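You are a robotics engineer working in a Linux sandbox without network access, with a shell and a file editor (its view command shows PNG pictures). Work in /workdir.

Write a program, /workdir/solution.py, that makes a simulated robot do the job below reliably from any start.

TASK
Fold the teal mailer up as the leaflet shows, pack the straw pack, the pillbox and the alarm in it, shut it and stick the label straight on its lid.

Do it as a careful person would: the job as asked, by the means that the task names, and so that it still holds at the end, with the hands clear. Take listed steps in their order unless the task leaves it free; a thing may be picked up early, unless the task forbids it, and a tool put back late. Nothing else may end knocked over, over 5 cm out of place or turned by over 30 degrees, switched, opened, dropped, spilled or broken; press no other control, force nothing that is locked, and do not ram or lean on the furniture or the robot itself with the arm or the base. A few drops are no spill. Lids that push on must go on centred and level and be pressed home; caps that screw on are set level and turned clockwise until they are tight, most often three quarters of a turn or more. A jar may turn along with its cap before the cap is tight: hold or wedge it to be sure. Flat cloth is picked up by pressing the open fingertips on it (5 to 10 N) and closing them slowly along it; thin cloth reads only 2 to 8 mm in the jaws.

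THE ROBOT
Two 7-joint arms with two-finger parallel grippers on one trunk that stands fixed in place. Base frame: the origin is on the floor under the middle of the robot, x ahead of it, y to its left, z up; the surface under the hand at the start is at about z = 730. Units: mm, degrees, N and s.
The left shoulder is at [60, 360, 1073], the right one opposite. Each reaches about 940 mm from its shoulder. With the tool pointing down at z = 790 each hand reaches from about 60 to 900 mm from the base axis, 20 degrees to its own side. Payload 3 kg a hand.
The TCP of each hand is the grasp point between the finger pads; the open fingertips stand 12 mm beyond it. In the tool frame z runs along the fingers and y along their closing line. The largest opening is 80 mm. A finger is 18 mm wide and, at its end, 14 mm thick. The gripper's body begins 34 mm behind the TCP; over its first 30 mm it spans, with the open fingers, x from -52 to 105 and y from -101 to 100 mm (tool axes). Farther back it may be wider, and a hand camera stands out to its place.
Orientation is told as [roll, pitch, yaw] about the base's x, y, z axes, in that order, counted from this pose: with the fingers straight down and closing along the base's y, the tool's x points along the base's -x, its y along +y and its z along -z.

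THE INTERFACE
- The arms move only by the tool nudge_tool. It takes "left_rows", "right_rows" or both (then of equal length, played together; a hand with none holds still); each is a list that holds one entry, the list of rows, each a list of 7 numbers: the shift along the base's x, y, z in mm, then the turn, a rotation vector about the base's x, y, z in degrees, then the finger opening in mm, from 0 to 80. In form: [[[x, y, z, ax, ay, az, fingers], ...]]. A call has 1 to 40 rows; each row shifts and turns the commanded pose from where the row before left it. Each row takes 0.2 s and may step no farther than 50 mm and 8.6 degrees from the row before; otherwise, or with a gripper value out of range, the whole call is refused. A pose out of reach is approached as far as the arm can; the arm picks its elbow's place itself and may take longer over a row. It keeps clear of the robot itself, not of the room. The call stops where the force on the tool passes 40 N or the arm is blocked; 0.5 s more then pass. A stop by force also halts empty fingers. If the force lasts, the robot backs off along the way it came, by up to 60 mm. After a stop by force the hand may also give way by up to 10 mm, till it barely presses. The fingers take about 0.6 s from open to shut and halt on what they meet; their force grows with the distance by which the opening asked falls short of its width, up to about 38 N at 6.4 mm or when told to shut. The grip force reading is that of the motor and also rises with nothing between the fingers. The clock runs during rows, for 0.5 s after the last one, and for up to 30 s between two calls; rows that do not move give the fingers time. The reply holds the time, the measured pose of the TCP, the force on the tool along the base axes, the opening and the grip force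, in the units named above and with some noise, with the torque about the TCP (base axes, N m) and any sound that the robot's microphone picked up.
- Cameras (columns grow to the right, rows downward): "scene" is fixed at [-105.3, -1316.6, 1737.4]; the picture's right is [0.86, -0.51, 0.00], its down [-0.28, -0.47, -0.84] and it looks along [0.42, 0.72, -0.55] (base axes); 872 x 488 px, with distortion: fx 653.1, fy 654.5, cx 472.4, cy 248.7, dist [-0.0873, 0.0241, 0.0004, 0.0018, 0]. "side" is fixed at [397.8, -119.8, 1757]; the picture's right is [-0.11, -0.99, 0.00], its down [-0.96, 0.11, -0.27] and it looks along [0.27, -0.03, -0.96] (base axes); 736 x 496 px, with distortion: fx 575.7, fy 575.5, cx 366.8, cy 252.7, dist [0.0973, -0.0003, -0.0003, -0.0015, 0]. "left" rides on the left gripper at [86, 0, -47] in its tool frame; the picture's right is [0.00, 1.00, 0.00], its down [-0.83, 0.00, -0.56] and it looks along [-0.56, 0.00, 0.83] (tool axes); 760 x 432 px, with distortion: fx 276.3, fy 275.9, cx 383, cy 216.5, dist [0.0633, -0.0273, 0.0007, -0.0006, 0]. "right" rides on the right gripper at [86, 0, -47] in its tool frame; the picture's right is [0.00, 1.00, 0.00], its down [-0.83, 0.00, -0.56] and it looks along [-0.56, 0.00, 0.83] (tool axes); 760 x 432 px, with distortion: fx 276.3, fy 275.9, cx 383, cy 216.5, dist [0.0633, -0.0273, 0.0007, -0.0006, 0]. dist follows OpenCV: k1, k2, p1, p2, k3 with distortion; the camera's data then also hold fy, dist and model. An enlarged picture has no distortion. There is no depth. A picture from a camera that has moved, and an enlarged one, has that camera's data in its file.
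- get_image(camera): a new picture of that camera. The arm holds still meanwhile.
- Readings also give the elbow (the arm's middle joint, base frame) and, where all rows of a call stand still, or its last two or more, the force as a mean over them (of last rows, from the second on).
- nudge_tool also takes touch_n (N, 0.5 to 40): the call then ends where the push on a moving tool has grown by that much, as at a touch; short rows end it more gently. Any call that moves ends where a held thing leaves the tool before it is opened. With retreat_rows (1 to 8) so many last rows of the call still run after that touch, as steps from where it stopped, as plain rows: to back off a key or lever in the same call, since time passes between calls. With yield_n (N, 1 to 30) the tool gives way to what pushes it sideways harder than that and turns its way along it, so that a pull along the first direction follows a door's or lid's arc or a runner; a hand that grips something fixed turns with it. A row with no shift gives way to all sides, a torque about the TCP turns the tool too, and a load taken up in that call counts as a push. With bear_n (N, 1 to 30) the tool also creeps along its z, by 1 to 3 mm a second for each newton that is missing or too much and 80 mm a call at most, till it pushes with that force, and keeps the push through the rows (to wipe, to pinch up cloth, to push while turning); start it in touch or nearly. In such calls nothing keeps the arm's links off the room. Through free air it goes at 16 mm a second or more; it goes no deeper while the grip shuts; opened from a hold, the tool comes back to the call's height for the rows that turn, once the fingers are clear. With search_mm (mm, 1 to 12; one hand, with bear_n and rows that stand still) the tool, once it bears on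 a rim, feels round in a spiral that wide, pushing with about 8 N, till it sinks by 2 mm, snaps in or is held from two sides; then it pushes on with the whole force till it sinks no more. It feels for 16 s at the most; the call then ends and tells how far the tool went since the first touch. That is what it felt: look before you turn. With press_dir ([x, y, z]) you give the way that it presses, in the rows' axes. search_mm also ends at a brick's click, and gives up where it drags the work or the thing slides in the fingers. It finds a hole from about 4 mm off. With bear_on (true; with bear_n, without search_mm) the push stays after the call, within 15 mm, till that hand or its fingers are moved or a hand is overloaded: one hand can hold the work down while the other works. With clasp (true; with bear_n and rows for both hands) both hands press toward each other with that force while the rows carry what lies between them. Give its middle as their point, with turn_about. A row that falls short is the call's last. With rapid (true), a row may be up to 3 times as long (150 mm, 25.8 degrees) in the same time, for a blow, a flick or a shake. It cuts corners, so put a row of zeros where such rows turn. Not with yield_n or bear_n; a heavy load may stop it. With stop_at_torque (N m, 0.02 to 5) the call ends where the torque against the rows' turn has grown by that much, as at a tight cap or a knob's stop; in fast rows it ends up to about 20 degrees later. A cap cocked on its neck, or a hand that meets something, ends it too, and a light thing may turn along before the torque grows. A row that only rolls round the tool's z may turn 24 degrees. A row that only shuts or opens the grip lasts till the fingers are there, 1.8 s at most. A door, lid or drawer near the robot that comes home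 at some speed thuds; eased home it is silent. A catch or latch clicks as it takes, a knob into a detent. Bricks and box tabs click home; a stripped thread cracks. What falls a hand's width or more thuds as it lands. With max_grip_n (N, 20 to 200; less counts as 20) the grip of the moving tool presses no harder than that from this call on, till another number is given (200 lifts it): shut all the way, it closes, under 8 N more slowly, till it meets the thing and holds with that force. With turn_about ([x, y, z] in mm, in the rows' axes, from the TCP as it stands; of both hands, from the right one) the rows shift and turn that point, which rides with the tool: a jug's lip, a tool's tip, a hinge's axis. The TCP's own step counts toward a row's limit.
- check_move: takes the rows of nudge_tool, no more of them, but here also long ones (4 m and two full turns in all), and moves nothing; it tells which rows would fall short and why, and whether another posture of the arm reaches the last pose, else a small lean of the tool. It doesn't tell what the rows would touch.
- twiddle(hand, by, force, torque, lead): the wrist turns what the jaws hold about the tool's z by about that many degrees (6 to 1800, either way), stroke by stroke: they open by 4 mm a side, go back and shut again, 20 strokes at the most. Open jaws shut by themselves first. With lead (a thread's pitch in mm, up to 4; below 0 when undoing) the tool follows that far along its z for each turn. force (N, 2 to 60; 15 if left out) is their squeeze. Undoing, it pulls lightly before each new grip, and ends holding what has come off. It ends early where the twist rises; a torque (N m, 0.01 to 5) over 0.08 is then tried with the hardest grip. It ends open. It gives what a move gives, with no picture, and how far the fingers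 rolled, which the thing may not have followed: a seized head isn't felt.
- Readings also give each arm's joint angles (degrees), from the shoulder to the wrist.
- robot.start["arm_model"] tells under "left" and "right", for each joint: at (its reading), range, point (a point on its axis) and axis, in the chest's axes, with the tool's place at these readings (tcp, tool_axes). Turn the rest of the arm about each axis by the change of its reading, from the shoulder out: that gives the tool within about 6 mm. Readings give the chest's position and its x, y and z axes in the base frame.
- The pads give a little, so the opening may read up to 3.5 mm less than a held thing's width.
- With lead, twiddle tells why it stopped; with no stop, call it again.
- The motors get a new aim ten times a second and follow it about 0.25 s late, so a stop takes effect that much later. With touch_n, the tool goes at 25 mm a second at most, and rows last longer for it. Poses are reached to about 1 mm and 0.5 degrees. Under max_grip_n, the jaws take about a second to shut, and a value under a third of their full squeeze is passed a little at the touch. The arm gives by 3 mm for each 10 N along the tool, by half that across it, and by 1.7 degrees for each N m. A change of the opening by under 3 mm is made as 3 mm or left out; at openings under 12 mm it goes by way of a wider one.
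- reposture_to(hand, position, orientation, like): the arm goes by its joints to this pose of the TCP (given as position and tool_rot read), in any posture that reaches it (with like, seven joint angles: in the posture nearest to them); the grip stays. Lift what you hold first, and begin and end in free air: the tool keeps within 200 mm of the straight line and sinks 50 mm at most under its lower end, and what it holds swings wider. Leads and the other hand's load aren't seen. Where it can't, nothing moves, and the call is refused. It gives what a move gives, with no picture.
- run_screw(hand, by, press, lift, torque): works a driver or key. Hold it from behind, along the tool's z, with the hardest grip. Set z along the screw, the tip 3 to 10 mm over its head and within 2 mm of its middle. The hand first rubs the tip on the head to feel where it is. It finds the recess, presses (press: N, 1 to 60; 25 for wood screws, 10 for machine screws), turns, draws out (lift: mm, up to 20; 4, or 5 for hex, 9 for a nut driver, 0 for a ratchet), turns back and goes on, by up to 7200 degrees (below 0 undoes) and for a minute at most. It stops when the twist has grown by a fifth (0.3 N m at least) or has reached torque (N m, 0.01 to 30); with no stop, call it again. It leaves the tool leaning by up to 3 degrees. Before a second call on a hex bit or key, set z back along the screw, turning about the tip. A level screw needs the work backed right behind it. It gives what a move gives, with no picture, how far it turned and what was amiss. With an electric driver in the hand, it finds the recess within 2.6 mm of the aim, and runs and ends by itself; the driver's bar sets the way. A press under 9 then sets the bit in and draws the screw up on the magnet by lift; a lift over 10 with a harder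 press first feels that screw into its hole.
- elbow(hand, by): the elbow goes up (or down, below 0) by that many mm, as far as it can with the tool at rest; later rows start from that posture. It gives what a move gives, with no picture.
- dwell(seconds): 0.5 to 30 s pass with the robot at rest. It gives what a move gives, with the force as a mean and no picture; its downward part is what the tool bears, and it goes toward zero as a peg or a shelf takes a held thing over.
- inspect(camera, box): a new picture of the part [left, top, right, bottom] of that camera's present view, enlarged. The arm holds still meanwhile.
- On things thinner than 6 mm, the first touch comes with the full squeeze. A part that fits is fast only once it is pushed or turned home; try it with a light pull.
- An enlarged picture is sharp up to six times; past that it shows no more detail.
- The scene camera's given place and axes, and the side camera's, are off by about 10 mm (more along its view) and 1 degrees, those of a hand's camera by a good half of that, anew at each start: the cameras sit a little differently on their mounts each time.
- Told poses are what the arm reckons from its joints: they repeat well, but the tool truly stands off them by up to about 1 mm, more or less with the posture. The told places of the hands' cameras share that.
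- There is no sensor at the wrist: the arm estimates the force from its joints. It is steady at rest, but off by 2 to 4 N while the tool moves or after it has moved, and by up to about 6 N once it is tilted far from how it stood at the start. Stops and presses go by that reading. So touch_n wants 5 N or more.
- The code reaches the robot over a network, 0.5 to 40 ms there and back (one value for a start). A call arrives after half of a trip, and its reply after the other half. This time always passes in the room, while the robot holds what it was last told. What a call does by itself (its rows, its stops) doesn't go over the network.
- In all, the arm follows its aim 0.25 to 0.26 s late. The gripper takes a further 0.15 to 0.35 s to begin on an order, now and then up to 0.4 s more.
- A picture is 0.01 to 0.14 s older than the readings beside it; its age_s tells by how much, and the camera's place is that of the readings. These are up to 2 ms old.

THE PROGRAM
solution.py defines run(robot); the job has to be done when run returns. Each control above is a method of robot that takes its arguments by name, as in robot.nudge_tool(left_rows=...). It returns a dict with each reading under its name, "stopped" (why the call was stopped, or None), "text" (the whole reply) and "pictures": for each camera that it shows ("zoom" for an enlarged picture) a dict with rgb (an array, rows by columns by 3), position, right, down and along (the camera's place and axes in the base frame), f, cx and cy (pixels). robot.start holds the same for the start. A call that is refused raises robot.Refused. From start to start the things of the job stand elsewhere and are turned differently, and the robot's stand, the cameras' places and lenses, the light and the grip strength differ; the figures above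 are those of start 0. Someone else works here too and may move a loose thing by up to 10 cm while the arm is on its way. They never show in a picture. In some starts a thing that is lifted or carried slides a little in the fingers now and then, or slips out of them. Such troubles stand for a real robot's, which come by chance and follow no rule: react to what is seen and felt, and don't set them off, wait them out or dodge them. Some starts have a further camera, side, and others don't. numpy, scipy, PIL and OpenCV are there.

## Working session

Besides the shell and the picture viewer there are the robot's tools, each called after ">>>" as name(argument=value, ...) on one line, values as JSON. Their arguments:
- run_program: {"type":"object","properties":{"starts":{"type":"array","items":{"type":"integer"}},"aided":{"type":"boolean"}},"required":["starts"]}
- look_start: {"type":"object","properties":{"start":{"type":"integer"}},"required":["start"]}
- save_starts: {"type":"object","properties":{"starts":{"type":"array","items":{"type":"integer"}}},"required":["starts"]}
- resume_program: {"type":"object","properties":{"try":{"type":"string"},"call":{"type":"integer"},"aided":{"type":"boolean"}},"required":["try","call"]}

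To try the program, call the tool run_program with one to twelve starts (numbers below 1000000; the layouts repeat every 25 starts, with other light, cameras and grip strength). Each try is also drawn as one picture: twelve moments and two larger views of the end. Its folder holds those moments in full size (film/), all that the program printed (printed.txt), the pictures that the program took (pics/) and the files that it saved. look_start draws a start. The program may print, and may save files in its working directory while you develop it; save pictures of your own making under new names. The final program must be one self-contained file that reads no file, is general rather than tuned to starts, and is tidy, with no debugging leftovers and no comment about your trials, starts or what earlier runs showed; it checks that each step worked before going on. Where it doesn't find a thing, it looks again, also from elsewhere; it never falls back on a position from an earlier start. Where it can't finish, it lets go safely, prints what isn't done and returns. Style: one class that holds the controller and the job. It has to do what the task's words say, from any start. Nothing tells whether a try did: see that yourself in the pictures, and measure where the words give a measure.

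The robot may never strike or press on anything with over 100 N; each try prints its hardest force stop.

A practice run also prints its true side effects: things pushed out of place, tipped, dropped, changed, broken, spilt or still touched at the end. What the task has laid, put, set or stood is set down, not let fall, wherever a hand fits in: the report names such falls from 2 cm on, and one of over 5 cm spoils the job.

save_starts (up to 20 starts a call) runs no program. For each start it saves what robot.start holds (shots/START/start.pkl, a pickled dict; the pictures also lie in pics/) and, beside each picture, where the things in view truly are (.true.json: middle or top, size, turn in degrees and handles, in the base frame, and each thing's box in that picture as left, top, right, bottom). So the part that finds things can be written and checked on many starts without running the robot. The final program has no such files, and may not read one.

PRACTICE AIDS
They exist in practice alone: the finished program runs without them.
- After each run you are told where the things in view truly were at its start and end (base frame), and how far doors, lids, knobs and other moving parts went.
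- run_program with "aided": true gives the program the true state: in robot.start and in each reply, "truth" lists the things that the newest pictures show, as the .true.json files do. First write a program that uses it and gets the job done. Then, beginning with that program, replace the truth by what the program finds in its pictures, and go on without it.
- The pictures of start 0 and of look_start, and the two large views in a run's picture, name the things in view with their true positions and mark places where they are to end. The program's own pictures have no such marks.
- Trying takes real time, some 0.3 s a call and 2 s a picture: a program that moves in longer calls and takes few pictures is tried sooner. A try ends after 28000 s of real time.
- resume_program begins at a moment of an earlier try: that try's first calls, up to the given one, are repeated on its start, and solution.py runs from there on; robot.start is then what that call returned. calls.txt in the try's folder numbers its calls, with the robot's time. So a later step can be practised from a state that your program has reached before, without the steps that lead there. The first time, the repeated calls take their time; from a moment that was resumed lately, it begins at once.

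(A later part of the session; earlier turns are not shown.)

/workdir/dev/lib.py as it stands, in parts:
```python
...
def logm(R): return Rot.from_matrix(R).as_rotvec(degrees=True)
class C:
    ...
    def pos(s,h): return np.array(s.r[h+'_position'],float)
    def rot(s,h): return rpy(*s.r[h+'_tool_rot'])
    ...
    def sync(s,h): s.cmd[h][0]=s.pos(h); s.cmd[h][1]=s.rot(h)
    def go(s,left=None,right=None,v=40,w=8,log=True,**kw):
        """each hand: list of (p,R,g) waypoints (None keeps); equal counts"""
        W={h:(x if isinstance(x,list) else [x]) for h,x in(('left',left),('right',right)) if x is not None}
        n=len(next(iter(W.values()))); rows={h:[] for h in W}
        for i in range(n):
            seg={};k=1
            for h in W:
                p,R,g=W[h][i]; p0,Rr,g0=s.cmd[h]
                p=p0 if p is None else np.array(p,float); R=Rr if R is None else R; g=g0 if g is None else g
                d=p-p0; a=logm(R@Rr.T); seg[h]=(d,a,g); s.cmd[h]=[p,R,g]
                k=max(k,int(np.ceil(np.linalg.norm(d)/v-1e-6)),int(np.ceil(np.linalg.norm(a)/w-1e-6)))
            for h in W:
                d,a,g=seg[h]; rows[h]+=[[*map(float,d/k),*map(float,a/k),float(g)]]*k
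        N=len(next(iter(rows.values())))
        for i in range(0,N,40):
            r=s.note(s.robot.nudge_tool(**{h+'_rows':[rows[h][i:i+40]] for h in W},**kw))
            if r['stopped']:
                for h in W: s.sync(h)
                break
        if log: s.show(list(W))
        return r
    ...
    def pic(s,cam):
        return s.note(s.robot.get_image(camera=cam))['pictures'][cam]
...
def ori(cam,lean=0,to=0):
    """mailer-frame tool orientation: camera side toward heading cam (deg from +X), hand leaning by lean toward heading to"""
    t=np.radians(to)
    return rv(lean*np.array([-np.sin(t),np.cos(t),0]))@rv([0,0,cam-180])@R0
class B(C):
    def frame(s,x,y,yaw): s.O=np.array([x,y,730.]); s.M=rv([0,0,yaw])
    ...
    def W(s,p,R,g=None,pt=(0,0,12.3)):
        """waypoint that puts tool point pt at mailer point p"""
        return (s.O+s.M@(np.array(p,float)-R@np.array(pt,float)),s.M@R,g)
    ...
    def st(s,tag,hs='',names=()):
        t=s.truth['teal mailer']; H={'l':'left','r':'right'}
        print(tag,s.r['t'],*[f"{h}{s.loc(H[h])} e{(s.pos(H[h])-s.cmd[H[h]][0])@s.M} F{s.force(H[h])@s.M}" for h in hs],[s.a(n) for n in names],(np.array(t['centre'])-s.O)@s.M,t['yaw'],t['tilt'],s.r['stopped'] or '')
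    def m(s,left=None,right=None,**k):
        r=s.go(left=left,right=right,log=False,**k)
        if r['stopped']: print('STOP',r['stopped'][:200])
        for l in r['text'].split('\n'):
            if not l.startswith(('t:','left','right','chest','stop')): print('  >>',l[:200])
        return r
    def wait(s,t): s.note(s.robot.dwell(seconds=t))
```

>>> run_program(starts=[2], aided=true)

```text
start 2: the program ran to its end; ended at 90 s after 42 calls; force stops 0; side effects: kit box is still touched; picture: runs/011_start2/film.png
truly, at the start (base frame, mm): teal mailer middle [550.0, -129.0, 731.0], turned -91.0 degrees; straw pack middle [551.0, 356.0, 738.0], turned 20.0 degrees; teal mailer inside top [554.0, -129.0, 733.0], turned -91.0 degrees; pillbox middle [744.0, 181.0, 738.0], turned -162.0 degrees; alarm middle [861.0, 8.0, 737.0], turned 115.0 degrees; label middle [613.0, -456.0, 805.0], turned -78.0 degrees; teal mailer right front ear middle [468.0, -241.0, 731.0], turned to -0.0 degrees (shut 90.0, open 0.0); teal mailer right outer wall middle [549.0, -254.0, 731.0], turned to -0.0 degrees (shut 90.0, open 0.0); teal mailer right wall top middle [549.0, -289.0, 731.0], turned to -0.0 degrees (shut 90.0, open 0.0); teal mailer right inner wall middle [549.0, -323.0, 731.0], turned to -0.0 degrees (shut 90.0, open 0.0); teal mailer front wall middle [468.0, -129.0, 731.0], turned to 0.0 degrees (shut 90.0, open 0.0); teal mailer right back ear middle [631.0, -243.0, 731.0], turned to 0.0 degrees (shut 90.0, open 0.0); teal mailer left inner wall middle [552.0, 64.0, 731.0], turned to -0.0 degrees (shut 90.0, open 0.0); teal mailer left wall top middle [552.0, 31.0, 731.0], turned to -0.0 degrees (shut 90.0, open 0.0); teal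 mailer back wall middle [634.0, -130.0, 731.0], turned to -0.0 degrees (shut 90.0, open 0.0); teal mailer left outer wall middle [552.0, -4.0, 731.0], turned to -0.0 degrees (shut 90.0, open 0.0)
truly, at the end (base frame, mm): teal mailer middle [500.0, -126.0, 732.0], turned -92.0 degrees; straw pack middle [551.0, 356.0, 738.0], turned 20.0 degrees; teal mailer inside top [504.0, -126.0, 734.0], turned -92.0 degrees; pillbox middle [744.0, 181.0, 738.0], turned -162.0 degrees; alarm middle [861.0, 8.0, 737.0], turned 115.0 degrees; label middle [613.0, -456.0, 805.0], turned -78.0 degrees; teal mailer back wall middle [584.0, -129.0, 731.0], turned to 0.8 degrees (shut 90.0, open 0.0); teal mailer front wall middle [418.0, -123.0, 730.0], turned to -5.6 degrees (shut 90.0, open 0.0); teal mailer right outer wall middle [496.0, -251.0, 733.0], turned to 0.9 degrees (shut 90.0, open 0.0); teal mailer right back ear middle [578.0, -241.0, 732.0], turned to 1.0 degrees (shut 90.0, open 0.0); teal mailer left front ear middle [423.0, -10.0, 731.0], turned to 1.3 degrees (shut 90.0, open 0.0); teal mailer right front ear middle [415.0, -235.0, 730.0], turned to 0.0 degrees (shut 90.0, open 0.0); teal mailer right wall top middle [495.0, -286.0, 733.0], turned to -0.0 degrees (shut 90.0, open 0.0); teal mailer lid middle [665.0, -132.0, 732.0], turned to -0.0 degrees (shut 90.0, open 0.0); teal mailer left back ear middle [586.0, -16.0, 732.0], turned to 0.0 degrees (shut 90.0, open 0.0); teal mailer left outer wall middle [505.0, -1.0, 732.0], turned to 0.1 degrees (shut 90.0, open 0.0)
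truly, parts that move: teal mailer right front ear turns from 90 (shut) to 0 (open) degrees: -0 at the start, -0 to -0 on the way, 0 at the end; teal mailer right outer wall turns from 90 (shut) to 0 (open) degrees: -0 at the start, -0 to 2.2 on the way, 0.9 at the end; teal mailer right wall top turns from 90 (shut) to 0 (open) degrees: -0 at the start, -0 to -0 on the way, -0 at the end; teal mailer right inner wall turns from 90 (shut) to 0 (open) degrees: -0 at the start, -0 to -0 on the way, -0 at the end; teal mailer front wall turns from 90 (shut) to 0 (open) degrees: 0 at the start, -39.7 to 0 on the way, -5.6 at the end; teal mailer right back ear turns from 90 (shut) to 0 (open) degrees: 0 at the start, 0 to 1.1 on the way, 1 at the end; teal mailer left inner wall turns from 90 (shut) to 0 (open) degrees: -0 at the start, -0 to -0 on the way, -0 at the end; teal mailer left wall top turns from 90 (shut) to 0 (open) degrees: -0 at the start, -0 to -0 on the way, -0 at the end
04.8    2.2] e[-0.6  0.2  2.2] F[-0.2 -1.9  2.4] [-0.6] [-1.9 17.7  2. ] -93.0 0 
down 21.2 l[ -20.6 -104.9   -2.1] e[-0.7  0.1  2.9] F[-1.8 -1.9  4.8] [-5.8] [-1.9 17.7  2. ] -93.0 1 
down 22.1 l[ -20.5 -104.4   -5.8] e[-0.6  0.5  4.2] F[-2.4 -2.2  7.5] [-10.5] [-1.9 17.7  3. ] -93.0 1 
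down 23.5 l[ -19.9 -101.6  -15.5] e[-0.  -2.6  4.5] F[-4.5 -9.1  8.3] [-24.1] [-1.8 16.7  5. ] -92.0 3 
down 24.8 l[-19.5 -96.3 -25.3] e[ 0.3 -3.3  4.7] F[ -2.1 -10.7   8.1] [-39.7] [-2.8 14.7  7. ] -92.0 4 
off 26.5 l[ -21.1 -139.6   -9.1] e[-1.1  0.4  0.9] F[ 0.8 -0.7 -2.1] [-5.6] [-2.8 15.7  2. ] -92.0 1 
up 29.6 l[ -20.9 -122.1  -20.6] e[-0.9 -0.   0.9] F[ 0.5 -1.9 -1.8] [-5.6] [-2.8 15.7  2. ] -92.0 1 
up 31.3 l[ -21.2 -118.6   12.1] e[-1.3  0.6  1.3] F[ 0.5 -1.4 -0.9] [-5.6] [-2.8 15.7  2. ] -92.0 1 
up 33.1 l[-21.  -99.7  38.5] e[-1.   1.   1.2] F[ 0.7 -3.5 -0.7] [-5.6] [-2.8 15.7  2. ] -92.0 1 
up 34.4 l[-21.1 -86.2  45.8] e[-1.1 -9.5 -4. ] F[ 1.2 -3.2 -0.8] [-5.6] [-2.8 15.7  2. ] -92.0 1 
over 35.1 l[-21.  -86.2  45.8] e[ -1.  -25.3  -4.6] F[ 1.2 -3.2 -0.8] r[18.  33.1  6.5] e[-2.   2.4  8.4] F[-0.7 -1.4 24.1] [-5.6] [-2.8 15.7  2. ] -92.0 1 
over 35.9 l[-21.  -86.2  45.8] e[ -1.  -42.5  -2.1] F[ 1.3 -3.2 -0.8] r[18.  33.1  6.5] e[-2.   2.4  8.4] F[-0.9 -1.5 24.2] [-5.6] [-2.8 15.7  2. ] -92.0 1 
over 36.6 l[-21.  -86.2  45.8] e[ -1.  -57.8   6.2] F[ 1.3 -3.2 -0.8] r[18.  33.1  6.5] e[-2.   2.4  8.4] F[-0.9 -1.5 24.2] [-5.6] [-2.8 15.7  2. ] -92.0 1 
over 37.3 l[-21.4 -86.3  45. ] e[ -1.4 -66.9  14.8] F[ 1.  -3.2 -1.1] r[18.  33.1  6.5] e[-2.   2.4  8.4] F[-1.  -1.2 23.9] [-5.6] [-2.8 15.7  2. ] -92.0 1 
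over 38.1 l[-21.4 -86.3  45.1] e[ -1.4 -70.3  20. ] F[ 0.9 -3.1 -1.1] r[18.1 33.1  6.5] e[-1.9  2.4  8.4] F[-0.8 -1.5 24.1] [-5.6] [-2.8 15.7  2. ] -92.0 1 
free 51.0 l[ -21.9 -160.    72.2] e[ -1.9 -70.   20.2] F[ 0.4 -0.6 -0.2] [-5.6] [-2.8 15.7  2. ] -92.0 1 
unfold 54.2 l[ -21.2 -129.9   70. ] e[ -1.3 -69.9  20. ] F[-0.3 -1.5 -1.5] [-5.6] [-2.8 15.7  2. ] -92.0 1 
  free 61.1 [-5.6] [-2.8 15.7  2. ] -92.0 1 
unfold 62.8 l[ -21.7 -144.9   60.1] e[ -1.7 -69.9  20.1] F[ 0.3 -1.   0.8] [-5.6] [-2.8 15.7  2. ] -92.0 1 
  free 70.1 [-5.6] [-2.8 15.7  2. ] -92.0 1 
unfold 72.2 l[ -21.8 -160.1   44.8] e[ -1.8 -70.1  19.8] F[ 1.1 -1.1 -0.8] [-5.6] [-2.8 15.7  2. ] -92.0 1 
  free 79.9 [-5.6] [-2.8 15.7  2. ] -92.0 1 
unfold 82.4 l[ -22.1 -169.9   27.6] e[ -2.1 -69.9  19.6] F[ 0.4 -1.6  0.8] [-5.6] [-2.8 15.7  2. ] -92.0 1 
  free 90.5 [-5.6] [-2.8 15.7  2. ] -92.0 1
```

```bash
cd /workdir; head -5 runs/011_start2/printed.txt; ls runs/011_start2/pics
```

```text
press 11.6 r[19.2 30.8  6.5] e[-0.8  0.1  4.3] F[ 0.9 -2.7 12.5] [] [-0.3  0.7  1. ] -91.0 0 
drag 13.9 r[ 19.4 -31.3   6.6] e[-0.6  4.   4.5] F[0.2 5.2 9.8] [] [ -1.9 -48.3   1. ] -93.0 0 
press 15.1 r[19.4 34.8  6.4] e[-0.5  4.1  8.3] F[ 1.3  3.6 18.4] [] [-1.9 17.7  1. ] -93.0 0 
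above 19.1 l[ -20.1 -105.2    8.4] e[-0.1 -0.2  0.4] F[ 0.7 -2.  -0.4] r[19.3 34.7  6.4] e[-0.6  3.9  8.3] F[ 0.9  3.4 18.6] [] [-1.9 17.7  1. ] -93.0 0 
down 20.3 l[ -20.5 -104.8    2.2] e[-0.6  0.2  2.2] F[-0.2 -1.9  2.4] [-0.6] [-1.9 17.7  2. ] -93.0 0 
000_left.json
000_left.png
000_right.json
000_right.png
000_scene.json
000_scene.png
000_side.json
000_side.png
002_side.json
002_side.png
035_scene.json
035_scene.png
```

View /workdir/runs/011_start2/pics/031_scene.png

```text
The path /workdir/runs/011_start2/pics/031_scene.png does not exist. Please provide a valid path.
```

View /workdir/runs/011_start2/pics/035_scene.png

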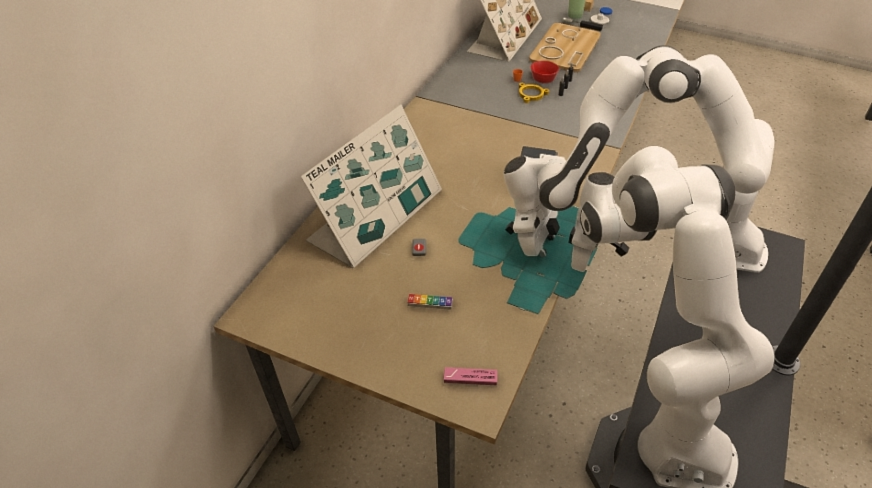

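```bash
cd /workdir
cat > solution.py <<'E'
import sys; sys.path.insert(0,'/workdir/dev')
from lib import *
def run(robot):
    c=B(robot); c.frame(550,-50,-90); W=c.W
    c.m(left=W((-150,0,40),ori(180),0),right=W((150,0,40),ori(0),0))
    r=robot.check_move(left_rows=[[[0,-8,0,0,0,0,0]]*38]); print({k:v for k,v in r.items()})
    r=c.m(left=W((140,0,40),ori(180),0)); print(r['text'], [k for k in r])
E
```

```text
(no output)
```

>>> run_program(starts=[2])

```text
start 2: the program ran to its end; ended at 5 s after 3 calls; force stops 0; side effects: none; picture: runs/012_start2/film.png
truly, at the start (base frame, mm): teal mailer middle [550.0, -129.0, 731.0], turned -91.0 degrees; straw pack middle [551.0, 356.0, 738.0], turned 20.0 degrees; teal mailer inside top [554.0, -129.0, 733.0], turned -91.0 degrees; pillbox middle [744.0, 181.0, 738.0], turned -162.0 degrees; alarm middle [861.0, 8.0, 737.0], turned 115.0 degrees; label middle [613.0, -456.0, 805.0], turned -78.0 degrees; teal mailer right front ear middle [468.0, -241.0, 731.0], turned to -0.0 degrees (shut 90.0, open 0.0); teal mailer right outer wall middle [549.0, -254.0, 731.0], turned to -0.0 degrees (shut 90.0, open 0.0); teal mailer right wall top middle [549.0, -289.0, 731.0], turned to -0.0 degrees (shut 90.0, open 0.0); teal mailer right inner wall middle [549.0, -323.0, 731.0], turned to -0.0 degrees (shut 90.0, open 0.0); teal mailer front wall middle [468.0, -129.0, 731.0], turned to 0.0 degrees (shut 90.0, open 0.0); teal mailer right back ear middle [631.0, -243.0, 731.0], turned to 0.0 degrees (shut 90.0, open 0.0); teal mailer left inner wall middle [552.0, 64.0, 731.0], turned to -0.0 degrees (shut 90.0, open 0.0); teal mailer left wall top middle [552.0, 31.0, 731.0], turned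 to -0.0 degrees (shut 90.0, open 0.0); teal mailer back wall middle [634.0, -130.0, 731.0], turned to -0.0 degrees (shut 90.0, open 0.0); teal mailer left outer wall middle [552.0, -4.0, 731.0], turned to -0.0 degrees (shut 90.0, open 0.0)
truly, at the end (base frame, mm): teal mailer middle [550.0, -129.0, 731.0], turned -91.0 degrees; straw pack middle [551.0, 356.0, 738.0], turned 20.0 degrees; teal mailer inside top [554.0, -129.0, 733.0], turned -91.0 degrees; pillbox middle [744.0, 181.0, 738.0], turned -162.0 degrees; alarm middle [861.0, 8.0, 737.0], turned 115.0 degrees; label middle [613.0, -456.0, 805.0], turned -78.0 degrees; teal mailer right outer wall middle [549.0, -254.0, 731.0], turned to -0.0 degrees (shut 90.0, open 0.0); teal mailer right wall top middle [549.0, -289.0, 731.0], turned to -0.0 degrees (shut 90.0, open 0.0); teal mailer front wall middle [468.0, -129.0, 731.0], turned to 0.0 degrees (shut 90.0, open 0.0); teal mailer back wall middle [634.0, -130.0, 731.0], turned to -0.0 degrees (shut 90.0, open 0.0); teal mailer right back ear middle [631.0, -243.0, 731.0], turned to 0.0 degrees (shut 90.0, open 0.0); teal mailer right front ear middle [468.0, -241.0, 731.0], turned to -0.0 degrees (shut 90.0, open 0.0); teal mailer left outer wall middle [552.0, -4.0, 731.0], turned to -0.0 degrees (shut 90.0, open 0.0); teal mailer left front ear middle [470.0, -16.0, 731.0], turned to -0.0 degrees (shut 90.0, open 0.0); teal mailer left back ear middle [633.0, -18.0, 731.0], turned to 0.0 degrees (shut 90.0, open 0.0); teal mailer right inner wall middle [549.0, -323.0, 731.0], turned to -0.0 degrees (shut 90.0, open 0.0)
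truly, parts that move: teal mailer right front ear turns from 90 (shut) to 0 (open) degrees: -0 at the start, -0 to -0 on the way, -0 at the end; teal mailer right outer wall turns from 90 (shut) to 0 (open) degrees: -0 at the start, -0 to -0 on the way, -0 at the end; teal mailer right wall top turns from 90 (shut) to 0 (open) degrees: -0 at the start, -0 to -0 on the way, -0 at the end; teal mailer right inner wall turns from 90 (shut) to 0 (open) degrees: -0 at the start, -0 to -0 on the way, -0 at the end; teal mailer front wall turns from 90 (shut) to 0 (open) degrees: 0 at the start, 0 to 0 on the way, 0 at the end; teal mailer right back ear turns from 90 (shut) to 0 (open) degrees: 0 at the start, 0 to 0 on the way, 0 at the end; teal mailer left inner wall turns from 90 (shut) to 0 (open) degrees: -0 at the start, -0 to -0 on the way, -0 at the end; teal mailer left wall top turns from 90 (shut) to 0 (open) degrees: -0 at the start, -0 to -0 on the way, -0 at the end
{'stopped': None, 'text': 'left hand would fall short: row 27, 28, 29, 30, 31, 32, 33, 34, 35, 36, 37, 38 (row 27: the arm would meet the other arm; short by 7.0 mm and 0.0 degrees; no clear posture reaches the last pose from here)', 'left hand would fall short': 'row 27, 28, 29, 30, 31, 32, 33, 34, 35, 36, 37, 38 (row 27: the arm would meet the other arm; short by 7.0 mm and 0.0 degrees; no clear posture reaches the last pose from here)', 'pictures': {}}
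t: 5.4
left_position: [550.6, -101.8, 781.1]
left_tool_rot: [-0.1, -0.6, -90.1]
left_wrist_force: [-1.6, 9.6, -1.1]
left_ft_torque: [-0.52, -0.4, -0.11]
left_gripper_width: 0.0
left_grasp_force: 28.7
left_joint angles: [11.7, 53.4, 36.2, 94.5, -40.6, 45.7, -24.0]
left_elbow: [336.9, 253.0, 1208.0]
left hand out of reach, approached as far as the arm can: row 6 (row 6: the arm would meet the other arm; short by 12.0 mm and 0.0 degrees)
right_position: [550.4, -205.0, 781.5]
right_tool_rot: [0.3, -0.6, 89.7]
right_wrist_force: [2.1, -7.4, -0.4]
right_ft_torque: [0.07, 0.27, -0.03]
right_gripper_width: 0.0
right_grasp_force: 30.5
right_joint angles: [4.9, 27.0, 10.9, 132.8, -11.9, 21.2, -64.1]
right_elbow: [274.1, -326.1, 1317.8]
left joints allow a turn about the tool's z of: [190.0, 0.0]
chest position: [-0.1, -0.0, 1073.0]
chest axes: [[1.0, -0.0001, -0.0001], [0.0001, 1.0, 0.0], [0.0001, 0.0, 1.0]] ['stopped', 'text', 't', 'left_position', 'left_tool_rot', 'left_wrist_force', 'left_ft_torque', 'left_gripper_width', 'left_grasp_force', 'left_joint angles', 'left_elbow', 'left hand out of reach, approached as far as the arm can', 'right_position', 'right_tool_rot', 'right_wrist_force', 'right_ft_torque', 'right_gripper_width', 'right_grasp_force', 'right_joint angles', 'right_elbow', "left joints allow a turn about the tool's z of", 'chest position', 'chest axes', 'pictures']
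```

```bash
cd /workdir; cat >> dev/lib.py <<'E'
    def check(s,left=None,right=None):
        rows={}
        for h,ws in(('left',left),('right',right)):
            if ws is None: continue
            p0,R0_,g0=s.cmd[h]; rr=[]
            for p,R,g in ws:
                rr.append([*map(float,p-p0),*map(float,logm(R@R0_.T)),float(g0 if g is None else g)]); p0,R0_=p,R
            rows[h+'_rows']=[rr]
        return s.robot.check_move(**rows)['text']
E
cat > solution.py <<'E'
import sys,re,time; sys.path.insert(0,'/workdir/dev')
from lib import *
def run(robot):
    c=B(robot); c.frame(550,-30,-90); W=c.W
    c.m(left=W((-150,0,140),ori(180),30),right=W((150,0,140),ori(0),30))
    out=open('scan.txt','w'); t=time.time()
    for psi in (0,30,45,60,90,-30,-45,-60,-90):
        res=[]
        for ll,lr in((0,0),(0,25),(25,0),(15,15),(0,45),(45,0)):
            d=np.array([np.cos(np.radians(psi)),np.sin(np.radians(psi)),0])
            RL=ori(180+psi,ll,180+psi); RR=ori(psi,lr,psi)
            seps=list(range(200,10,-5))
            L=[W(-d*150+[0,0,100],RL)]+[W(-d*s/2+[0,0,20],RL) for s in seps]; R=[W(d*150+[0,0,100],RR)]+[W(d*s/2+[0,0,20],RR) for s in seps]
            tx=c.check(L,R); m=re.findall(r'\(row (\d+): ([^;]*)',tx)
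            if m:
                k=min(int(a) for a,b in m); res.append(f"{seps[k-2] if k>1 else 'X'}{'' if 'other' in m[0][1] else ' '+m[0][1][:30]}")
            else: res.append('ok')
        print(psi,res)
    print(time.time()-t)
E
```

```text
(no output)
```

>>> run_program(starts=[2], aided=true)

```text
start 2: the program ran to its end; ended at 5 s after 55 calls; force stops 0; side effects: none; picture: runs/013_start2/film.png
truly, at the start (base frame, mm): teal mailer middle [550.0, -129.0, 731.0], turned -91.0 degrees; straw pack middle [551.0, 356.0, 738.0], turned 20.0 degrees; teal mailer inside top [554.0, -129.0, 733.0], turned -91.0 degrees; pillbox middle [744.0, 181.0, 738.0], turned -162.0 degrees; alarm middle [861.0, 8.0, 737.0], turned 115.0 degrees; label middle [613.0, -456.0, 805.0], turned -78.0 degrees; teal mailer right front ear middle [468.0, -241.0, 731.0], turned to -0.0 degrees (shut 90.0, open 0.0); teal mailer right outer wall middle [549.0, -254.0, 731.0], turned to -0.0 degrees (shut 90.0, open 0.0); teal mailer right wall top middle [549.0, -289.0, 731.0], turned to -0.0 degrees (shut 90.0, open 0.0); teal mailer right inner wall middle [549.0, -323.0, 731.0], turned to -0.0 degrees (shut 90.0, open 0.0); teal mailer front wall middle [468.0, -129.0, 731.0], turned to 0.0 degrees (shut 90.0, open 0.0); teal mailer right back ear middle [631.0, -243.0, 731.0], turned to 0.0 degrees (shut 90.0, open 0.0); teal mailer left inner wall middle [552.0, 64.0, 731.0], turned to -0.0 degrees (shut 90.0, open 0.0); teal mailer left wall top middle [552.0, 31.0, 731.0], turned to -0.0 degrees (shut 90.0, open 0.0); teal mailer back wall middle [634.0, -130.0, 731.0], turned to -0.0 degrees (shut 90.0, open 0.0); teal mailer left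 outer wall middle [552.0, -4.0, 731.0], turned to -0.0 degrees (shut 90.0, open 0.0)
truly, at the end (base frame, mm): teal mailer middle [550.0, -129.0, 731.0], turned -91.0 degrees; straw pack middle [551.0, 356.0, 738.0], turned 20.0 degrees; teal mailer inside top [554.0, -129.0, 733.0], turned -91.0 degrees; pillbox middle [744.0, 181.0, 738.0], turned -162.0 degrees; alarm middle [861.0, 8.0, 737.0], turned 115.0 degrees; label middle [613.0, -456.0, 805.0], turned -78.0 degrees; teal mailer left inner wall middle [552.0, 64.0, 731.0], turned to -0.0 degrees (shut 90.0, open 0.0); teal mailer right outer wall middle [549.0, -254.0, 731.0], turned to -0.0 degrees (shut 90.0, open 0.0); teal mailer left wall top middle [552.0, 31.0, 731.0], turned to -0.0 degrees (shut 90.0, open 0.0); teal mailer front wall middle [468.0, -129.0, 731.0], turned to 0.0 degrees (shut 90.0, open 0.0); teal mailer back wall middle [634.0, -130.0, 731.0], turned to -0.0 degrees (shut 90.0, open 0.0); teal mailer right front ear middle [468.0, -241.0, 731.0], turned to -0.0 degrees (shut 90.0, open 0.0); teal mailer right back ear middle [631.0, -243.0, 731.0], turned to 0.0 degrees (shut 90.0, open 0.0); teal mailer left outer wall middle [552.0, -4.0, 731.0], turned to -0.0 degrees (shut 90.0, open 0.0); teal mailer right inner wall middle [549.0, -323.0, 731.0], turned to -0.0 degrees (shut 90.0, open 0.0); teal mailer left front ear middle [470.0, -16.0, 731.0], turned to -0.0 degrees (shut 90.0, open 0.0)
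truly, parts that move: teal mailer right front ear turns from 90 (shut) to 0 (open) degrees: -0 at the start, -0 to -0 on the way, -0 at the end; teal mailer right outer wall turns from 90 (shut) to 0 (open) degrees: -0 at the start, -0 to -0 on the way, -0 at the end; teal mailer right wall top turns from 90 (shut) to 0 (open) degrees: -0 at the start, -0 to -0 on the way, -0 at the end; teal mailer right inner wall turns from 90 (shut) to 0 (open) degrees: -0 at the start, -0 to -0 on the way, -0 at the end; teal mailer front wall turns from 90 (shut) to 0 (open) degrees: 0 at the start, 0 to 0 on the way, 0 at the end; teal mailer right back ear turns from 90 (shut) to 0 (open) degrees: 0 at the start, 0 to 0 on the way, 0 at the end; teal mailer left inner wall turns from 90 (shut) to 0 (open) degrees: -0 at the start, -0 to -0 on the way, -0 at the end; teal mailer left wall top turns from 90 (shut) to 0 (open) degrees: -0 at the start, -0 to -0 on the way, -0 at the end
0 ['ok', 'ok', 'ok', 'ok', 'ok', 'ok']
30 ['ok', 'ok', 'ok', 'ok', 'ok', 'ok']
45 ['ok', 'ok', 'ok', 'ok', 'ok', 'ok']
60 ['ok', 'ok', 'ok', 'ok', 'ok', 'ok']
90 ['200', 'ok', 'ok', 'ok', 'X the arm is stretched', 'ok']
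-30 ['ok', 'ok', 'ok', 'ok', 'ok', 'ok']
-45 ['ok', 'ok', 'ok', 'ok', 'ok', 'ok']
-60 ['ok', 'ok', 'ok', 'ok', 'ok', 'ok']
-90 ['ok', 'ok', 'X the arm is stretched', 'ok', 'ok', 'X the arm is stretched']
41.683786153793335
```

```bash
cd /workdir
cat > solution.py <<'E'
import sys,re,time; sys.path.insert(0,'/workdir/dev')
from lib import *
def run(robot):
    c=B(robot); c.frame(550,-30,-90); W=c.W
    for psi in (0,30,45,60,90,60,-30,-45,-60,-90):
        res=[]
        d=np.array([np.cos(np.radians(psi)),np.sin(np.radians(psi)),0])
        c.m(left=W([-220,0,100],ori(180+psi),30),right=W([150,0,100],ori(psi),30))
        for lr,lls in((0,(0,25,45)),(15,(15,)),(25,(0,)),(40,(0,))):
            RR=ori(psi,lr,psi); c.m(right=W(d*40+[0,0,60],RR))
            for ll in lls:
                RL=ori(180+psi,ll,180+psi)
                seps=list(range(200,10,-5))
                L=[W(-d*200+[-60,0,100],RL)]+[W(d*(40-s)+[0,0,60],RL) for s in seps]
                tx=c.check(L); m=re.findall(r'\(row (\d+): ([^;]*)',tx)
                if m:
                    k=min(int(a) for a,b in m); res.append(f"{ll}/{lr}:{seps[k-2] if k>1 else 'X'}{'' if 'other' in m[0][1] else ' '+m[0][1][:30]}")
                else: res.append(f'{ll}/{lr}:ok')
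        print(psi,*res)
E
```

```text
(no output)
```

>>> run_program(starts=[2], aided=true)

```text
start 2: the program ran to its end; ended at 68 s after 110 calls; force stops 0; side effects: none; picture: runs/014_start2/film.png
truly, at the start (base frame, mm): teal mailer middle [550.0, -129.0, 731.0], turned -91.0 degrees; straw pack middle [551.0, 356.0, 738.0], turned 20.0 degrees; teal mailer inside top [554.0, -129.0, 733.0], turned -91.0 degrees; pillbox middle [744.0, 181.0, 738.0], turned -162.0 degrees; alarm middle [861.0, 8.0, 737.0], turned 115.0 degrees; label middle [613.0, -456.0, 805.0], turned -78.0 degrees; teal mailer right front ear middle [468.0, -241.0, 731.0], turned to -0.0 degrees (shut 90.0, open 0.0); teal mailer right outer wall middle [549.0, -254.0, 731.0], turned to -0.0 degrees (shut 90.0, open 0.0); teal mailer right wall top middle [549.0, -289.0, 731.0], turned to -0.0 degrees (shut 90.0, open 0.0); teal mailer right inner wall middle [549.0, -323.0, 731.0], turned to -0.0 degrees (shut 90.0, open 0.0); teal mailer front wall middle [468.0, -129.0, 731.0], turned to 0.0 degrees (shut 90.0, open 0.0); teal mailer right back ear middle [631.0, -243.0, 731.0], turned to 0.0 degrees (shut 90.0, open 0.0); teal mailer left inner wall middle [552.0, 64.0, 731.0], turned to -0.0 degrees (shut 90.0, open 0.0); teal mailer left wall top middle [552.0, 31.0, 731.0], turned to -0.0 degrees (shut 90.0, open 0.0); teal mailer back wall middle [634.0, -130.0, 731.0], turned to -0.0 degrees (shut 90.0, open 0.0); teal mailer left outer wall middle [552.0, -4.0, 731.0], turned to -0.0 degrees (shut 90.0, open 0.0)
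truly, at the end (base frame, mm): teal mailer middle [550.0, -129.0, 731.0], turned -91.0 degrees; straw pack middle [551.0, 356.0, 738.0], turned 20.0 degrees; teal mailer inside top [554.0, -129.0, 733.0], turned -91.0 degrees; pillbox middle [744.0, 181.0, 738.0], turned -162.0 degrees; alarm middle [861.0, 8.0, 737.0], turned 115.0 degrees; label middle [613.0, -456.0, 805.0], turned -78.0 degrees; teal mailer left front ear middle [470.0, -16.0, 731.0], turned to -0.0 degrees (shut 90.0, open 0.0); teal mailer left outer wall middle [552.0, -4.0, 731.0], turned to -0.0 degrees (shut 90.0, open 0.0); teal mailer left wall top middle [552.0, 31.0, 731.0], turned to -0.0 degrees (shut 90.0, open 0.0); teal mailer front wall middle [468.0, -129.0, 731.0], turned to 0.0 degrees (shut 90.0, open 0.0); teal mailer left inner wall middle [552.0, 64.0, 731.0], turned to -0.0 degrees (shut 90.0, open 0.0); teal mailer left back ear middle [633.0, -18.0, 731.0], turned to 0.0 degrees (shut 90.0, open 0.0); teal mailer back wall middle [634.0, -130.0, 731.0], turned to -0.0 degrees (shut 90.0, open 0.0); teal mailer left lid wing middle [716.0, -26.0, 731.0], turned to 0.0 degrees (shut 90.0, open 0.0); teal mailer right outer wall middle [549.0, -254.0, 731.0], turned to -0.0 degrees (shut 90.0, open 0.0); teal mailer lid middle [715.0, -131.0, 731.0], turned to -0.0 degrees (shut 90.0, open 0.0)
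truly, parts that move: teal mailer right front ear turns from 90 (shut) to 0 (open) degrees: -0 at the start, -0 to -0 on the way, -0 at the end; teal mailer right outer wall turns from 90 (shut) to 0 (open) degrees: -0 at the start, -0 to -0 on the way, -0 at the end; teal mailer right wall top turns from 90 (shut) to 0 (open) degrees: -0 at the start, -0 to -0 on the way, -0 at the end; teal mailer right inner wall turns from 90 (shut) to 0 (open) degrees: -0 at the start, -0 to -0 on the way, -0 at the end; teal mailer front wall turns from 90 (shut) to 0 (open) degrees: 0 at the start, 0 to 0 on the way, 0 at the end; teal mailer right back ear turns from 90 (shut) to 0 (open) degrees: 0 at the start, 0 to 0 on the way, 0 at the end; teal mailer left inner wall turns from 90 (shut) to 0 (open) degrees: -0 at the start, -0 to -0 on the way, -0 at the end; teal mailer left wall top turns from 90 (shut) to 0 (open) degrees: -0 at the start, -0 to -0 on the way, -0 at the end
0 0/0:85 25/0:15 45/0:ok 15/15:ok 0/25:15 0/40:ok
30 0/0:85 25/0:ok 45/0:ok 15/15:ok 0/25:45 0/40:15
45 0/0:90 25/0:15 45/0:ok 15/15:30 0/25:70 0/40:25
60 0/0:140 25/0:45 45/0:ok 15/15:60 0/25:85 0/40:30
90 0/0:200 25/0:110 45/0:20 15/15:90 0/25:110 0/40:60
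60 0/0:140 25/0:45 45/0:ok 15/15:55 0/25:85 0/40:30
-30 0/0:85 25/0:ok 45/0:ok 15/15:ok 0/25:ok 0/40:ok
-45 0/0:85 25/0:15 45/0:ok 15/15:ok 0/25:ok 0/40:ok
-60 0/0:90 25/0:20 45/0:X the arm is stretched 15/15:ok 0/25:20 0/40:ok
-90 0/0:200 25/0:X the arm is stretched 45/0:X the arm is stretched 15/15:X the arm is stretched 0/25:95 0/40:ok
```

```bash
cd /workdir
cat > dev/model.py <<'E'
import numpy as np, cv2
from scipy.spatial import ConvexHull
from scipy.spatial.transform import Rotation as Rot
def mir(p): return p+[(-x,y) for x,y in p[::-1]]
def miry(p): return p+[(x,-y) for x,y in p[::-1]]
PAN={'floor':(None,None,None,[(-93.3,-51.5),(93.3,-51.5),(93.3,51.5),(-93.3,51.5)]),
 'front wall':('floor',(0,-51.5),(0,-1),mir([(0,-103.4),(7,-106),(12,-114),(90,-114),(90,-51.5)])),
 'back wall':('floor',(0,51.5),(0,1),mir([(90,51.5),(90,114.5)])),
 'lid':('back wall',(0,114.5),(0,1),mir([(82.5,114.5),(82.5,214.4)])),
 'tuck flap':('lid',(0,214.4),(0,1),mir([(77.4,214.4),(77.5,248),(76,257),(70.5,265),(64,269.5),(56,271.3)]))}
EAR=[(90,55),(133.5,54.8),(137.5,59),(137.3,96.5),(112.5,111),(90,112.3)]
for n,s in(('left',-1),('right',1)):
    f=lambda p,k=1:[(s*x,k*y) for x,y in p]
    PAN[n+' front ear']=('front wall',(s*90,0),(s,0),f(EAR,-1)); PAN[n+' back ear']=('back wall',(s*90,0),(s,0),f(EAR))
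    PAN[n+' outer wall']=('floor',(s*93.3,0),(s,0),f(miry([(93.3,53),(156.3,53)])))
    PAN[n+' wall top']=(n+' outer wall',(s*156.3,0),(s,0),f(miry([(156.3,49),(163,48.6)])))
    PAN[n+' inner wall']=(n+' wall top',(s*163,0),(s,0),f(miry([(163,48.6),(224.2,45.5),(224.2,10.7),(227.4,7.7)])))
    PAN[n+' lid wing']=('lid',(s*82,0),(s,0),f([(82,118),(91,118.8),(98.5,121.5),(109,128),(121,139.3),(128.5,148.5),(136,160),(136,189),(82,208.7)]))
def samp(poly):
    p=np.array(poly,float); q=[]
    for a,b in zip(p,np.roll(p,-1,0)): q+=list(np.linspace(a,b,int(np.linalg.norm(b-a)/2)+2))
    lo,hi=p.min(0),p.max(0); c=p.astype('f4')
    q+=[(x,y) for x in np.arange(lo[0],hi[0],3) for y in np.arange(lo[1],hi[1],3) if cv2.pointPolygonTest(c,(float(x),float(y)),False)>0]
    q=np.array(q); return np.vstack([np.c_[q,np.full(len(q),z)] for z in(0,2.7)])
PTS={n:samp(v[3]) for n,v in PAN.items()}
def fk(A):
    T={}
    for n,(par,h,o,_) in PAN.items():
        if par is None: T[n]=(np.eye(3),np.zeros(3)); continue
        R=Rot.from_rotvec(np.cross([*o,0],[0,0,1])*A.get(n,0),degrees=True).as_matrix(); h=np.array([*h,1.35]); Rp,tp=T[par]
        T[n]=(Rp@R,Rp@(h-R@h)+tp)
    return T
def sym(p): return [(a*x,b*y,z) for x,y,z in p for a in(1,-1) for b in(1,-1)]
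def parts(g):
    P={'body':sym([(15,95,-34),(20,101,-48),(22,101,-90),(31,30,-100),(20,95,-112)]),
       'nbox':[(x,y,z) for x in(-29,-52) for y in(-14,14) for z in(-45,-90)],
       'cam':[(x,y,z) for x,z in((101,-43),(75,-60),(114,-66),(90,-88)) for y in(-17,17)],
       'stalk':[(x,y,z) for x,z in((82,-70),(86,-82),(28,-92),(30,-104)) for y in(-8,8)],
       'wrist':[(46*np.cos(a),46*np.sin(a),z) for a in np.arange(0,6.28,.52) for z in(-105,-260)]}
    for s in(1,-1): P['f+' if s>0 else 'f-']=[(a*x,s*(g/2+y),z) for x,y,z in((9,0,12.3),(9,14,12.3),(10.5,26,-24),(10.5,26,-40),(10.5,11,-40),(9,0,-8)) for a in(1,-1)]
    return {k:np.array(v,float) for k,v in P.items()}
def dense(v):
    h=ConvexHull(v); q=[]
    for s in h.simplices:
        for i,j in((0,1),(1,2),(0,2)): q+=list(np.linspace(v[s[i]],v[s[j]],int(np.linalg.norm(v[s[i]]-v[s[j]])/4)+2))
    return np.array(q)
_c={}
def hand(g):
    g=round(g)
    if g not in _c: _c[g]={k:(v,ConvexHull(v).equations,dense(v)) for k,v in parts(g).items()}
    return _c[g]
def clear(pose,A,other=None):
    """pose=(tcp,R,g) in the mailer frame -> {(part,panel):gap}"""
    p,R,g=pose; H=hand(g); T=fk(A); out={}
    for n,(Rp,tp) in T.items():
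        q=(PTS[n]@Rp.T+tp-p)@R
        for k,(v,E,_) in H.items(): out[k,n]=(q@E[:,:3].T+E[:,3]).max(1).min()
    for k,(v,E,_) in H.items(): out[k,'table']=(v@R.T+p)[:,2].min()
    if other is not None:
        for k2,(_,_,d) in hand(other[2]).items():
            q=(d@other[1].T+other[0]-p)@R
            for k,(v,E,_) in H.items(): out[k,'other '+k2]=(q@E[:,:3].T+E[:,3]).max(1).min()
    return out
def report(tag,pose,A,other=None,lim=6):
    o=clear(pose,A,other); print(tag,'; '.join(f'{a}/{b} {v:.1f}' for (a,b),v in sorted(o.items(),key=lambda kv:kv[1]) if v<lim))
def draw(A,poses,az=-60,el=25,size=420,scale=1.0,centre=(0,0,70)):
    a,e=np.radians([az,el]); v=np.array([np.cos(a)*np.cos(e),np.sin(a)*np.cos(e),np.sin(e)]); r=np.array([-np.sin(a),np.cos(a),0]); u=np.cross(v,r)
    im=np.full((size,size,3),255,np.uint8); pr=lambda q:np.c_[size/2+scale*((q-centre)@r),size/2-scale*((q-centre)@u)].astype(np.int32)
    F=[]
    for n,(Rp,tp) in fk(A).items():
        q=np.c_[PAN[n][3],np.full(len(PAN[n][3]),1.35)]@Rp.T+tp; F.append((q.mean(0)@v,pr(q),(150,150,40)))
    for p,R,g in poses:
        for k,(q,_,_) in hand(g).items(): q=q@R.T+p; F.append((q.mean(0)@v,cv2.convexHull(pr(q))[:,0],(60,60,200) if k[0]=='f' else(170,170,170)))
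    for _,q,c in sorted(F,key=lambda f:f[0]):
        o=im.copy(); cv2.fillPoly(o,[q],c); im=cv2.addWeighted(im,.45,o,.55,0); cv2.polylines(im,[q],True,(0,0,0),1)
    return im
E
cat >> dev/lib.py <<'E'
    def A(s): return {n[12:]:t['now'] for n,t in s.truth.items() if 'now' in t}
    def mp(s,h): return ((s.pos(h)-s.O)@s.M,s.M.T@s.rot(h),s.r[h+'_gripper_width'])
    def rep(s,h,tag='',lim=5):
        import model; model.report('     '+tag+' '+h,s.mp(h),s.A(),s.mp('left' if h=='right' else 'right'),lim)
    def fine(s):
        """mailer frame from all flat hinge pivots"""
        t=s.truth; m=t['teal mailer']; K={'front wall':(0,-51.5),'back wall':(0,51.5),'left outer wall':(-93.3,0),'right outer wall':(93.3,0)}
        a=[(0,0)]+[v for k,v in K.items() if 'teal mailer '+k in t]; b=[m['centre'][:2]]+[t['teal mailer '+k]['pivot'][:2] for k in K if 'teal mailer '+k in t]
        a=np.array(a,float)@[1,1j]; b=np.array(b,float)@[1,1j]; y=np.degrees(np.angle(((b-b.mean())*np.conj(a-a.mean())).sum())); y=m['yaw']+np.clip((y-m['yaw']+180)%360-180,-.5,.5)
        o=b.mean()-a.mean()*np.exp(1j*np.radians(y)); s.frame(o.real,o.imag,y)
def low(R,g):
    """lowest fingertip corner (tool frame) for orientation R"""
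    q=np.array([(x,y,12.3) for x in(-9,9) for y in(-g/2-14,g/2+14)]); z=(q@R.T)[:,2]; return q[z<z.min()+.3].mean(0)
def cs(a): return np.cos(np.radians(a)),np.sin(np.radians(a))
E
python3 - <<'E'
import re
s=open('/workdir/dev/lib.py').read()
s=s.replace("            if r['stopped']:\n                for h in W: s.sync(h)\n                break","            short=[k for k in r if 'out of reach' in k]\n            if short: print('SHORT',short[0][:5],r[short[0]][:150])\n            if r['stopped'] or short:\n                for h in W: s.sync(h)\n                break")
open('/workdir/dev/lib.py','w').write(s)
E
cat > dev/seq.py <<'E'
from lib import *
def press(c,h,p,R,g,depth=8,up=60):
    pt=low(R,g); p=np.array(p,float)
    c.m(**{h:[c.W(p+[0,0,up],R,g,pt),c.W(p+[0,0,3],R,g,pt)]},v=25); c.m(**{h:c.W(p-[0,0,depth],R,g,pt)},v=1.2)
def up(c,h,d=80,v=25): c.m(**{h:(c.pos(h)+[0,0,d],None,None)},v=v)
def edgefold(c,h,hinge,o,L,R,g,amax,name,hold=0):
    """finger x-side against the edge; o = outward direction"""
    o=np.array([*o,0.]); Z=np.array([0,0,1.]); H=np.array([*hinge,0.]); pt=(-9*np.sign(R[:,0]@o),0,12.3)
    Wp=lambda r,z:c.W(H+o*r+Z*z,R,g,pt)
    c.m(**{h:[Wp(L+7,60),Wp(L+7,3)]},v=25); c.m(**{h:Wp(L+7,-0.3)},v=1); c.m(**{h:Wp(L-3,-0.3)},v=2); c.st('edge',h[0],[name])
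    path=[]
    for a in (5,10,20,30,40,50,60,70,80,90):
        C,S=cs(a); r=L-np.interp(a,[0,40,90],[3,3,0]); d=np.interp(a,[0,35,90],[1.5,2.5,12])
        path.append(Wp(r*C+1.35*S,1.35+r*S-d))
    for a in [a for a in(100,110,120,130,140,146,152) if a<=amax]:
        C,S=cs(a); r=L-12; path.append(Wp(r*C+1.35*S,1.35+r*S-1.35*C))
    for k in range(0,len(path),3): c.m(**{h:path[k:k+3]},v=4); c.st('  fold',h[0],[name])
    c.rep(h)
    if hold: c.wait(hold)
    c.m(**{h:[Wp(-15,L-10),Wp(45,L-5),Wp(45,L+40)]},v=12); c.st('free','',[name])
def s_flap(c):
    c.m(left=c.W((-200,0,150),ori(180),30),right=c.W((200,0,150),ori(0),80)); c.pic('side')
    press(c,'right',(68,165,2.7),ori(0,22,0),70); c.st('hold','r')
    c.m(left=c.W((-42,278,100),ori(-90),20))
    edgefold(c,'left',(-42,214.4),(0,1),57,ori(-90),20,110,'tuck flap')
    c.m(left=c.W((-120,100,150),ori(-90),20)); up(c,'right')
def s_front(c):
    c.fine()
    press(c,'right',(55,25,2.7),ori(60,22,60),50); c.st('hold','r')
    c.m(left=c.W((-50,-120,150),ori(-90),20))
    edgefold(c,'left',(-50,-51.5),(0,-1),62.5,ori(-90),20,152,'front wall',10); c.rep('right')
    up(c,'right',100)
E
cat > solution.py <<'E'
import sys; sys.path.insert(0,'/workdir/dev')
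from seq import *
def run(robot):
    c=B(robot); c.frame(550.3,-129.3,-90.5)
    s_flap(c); s_front(c); c.pic('scene')
E
```

```text
(no output)
```

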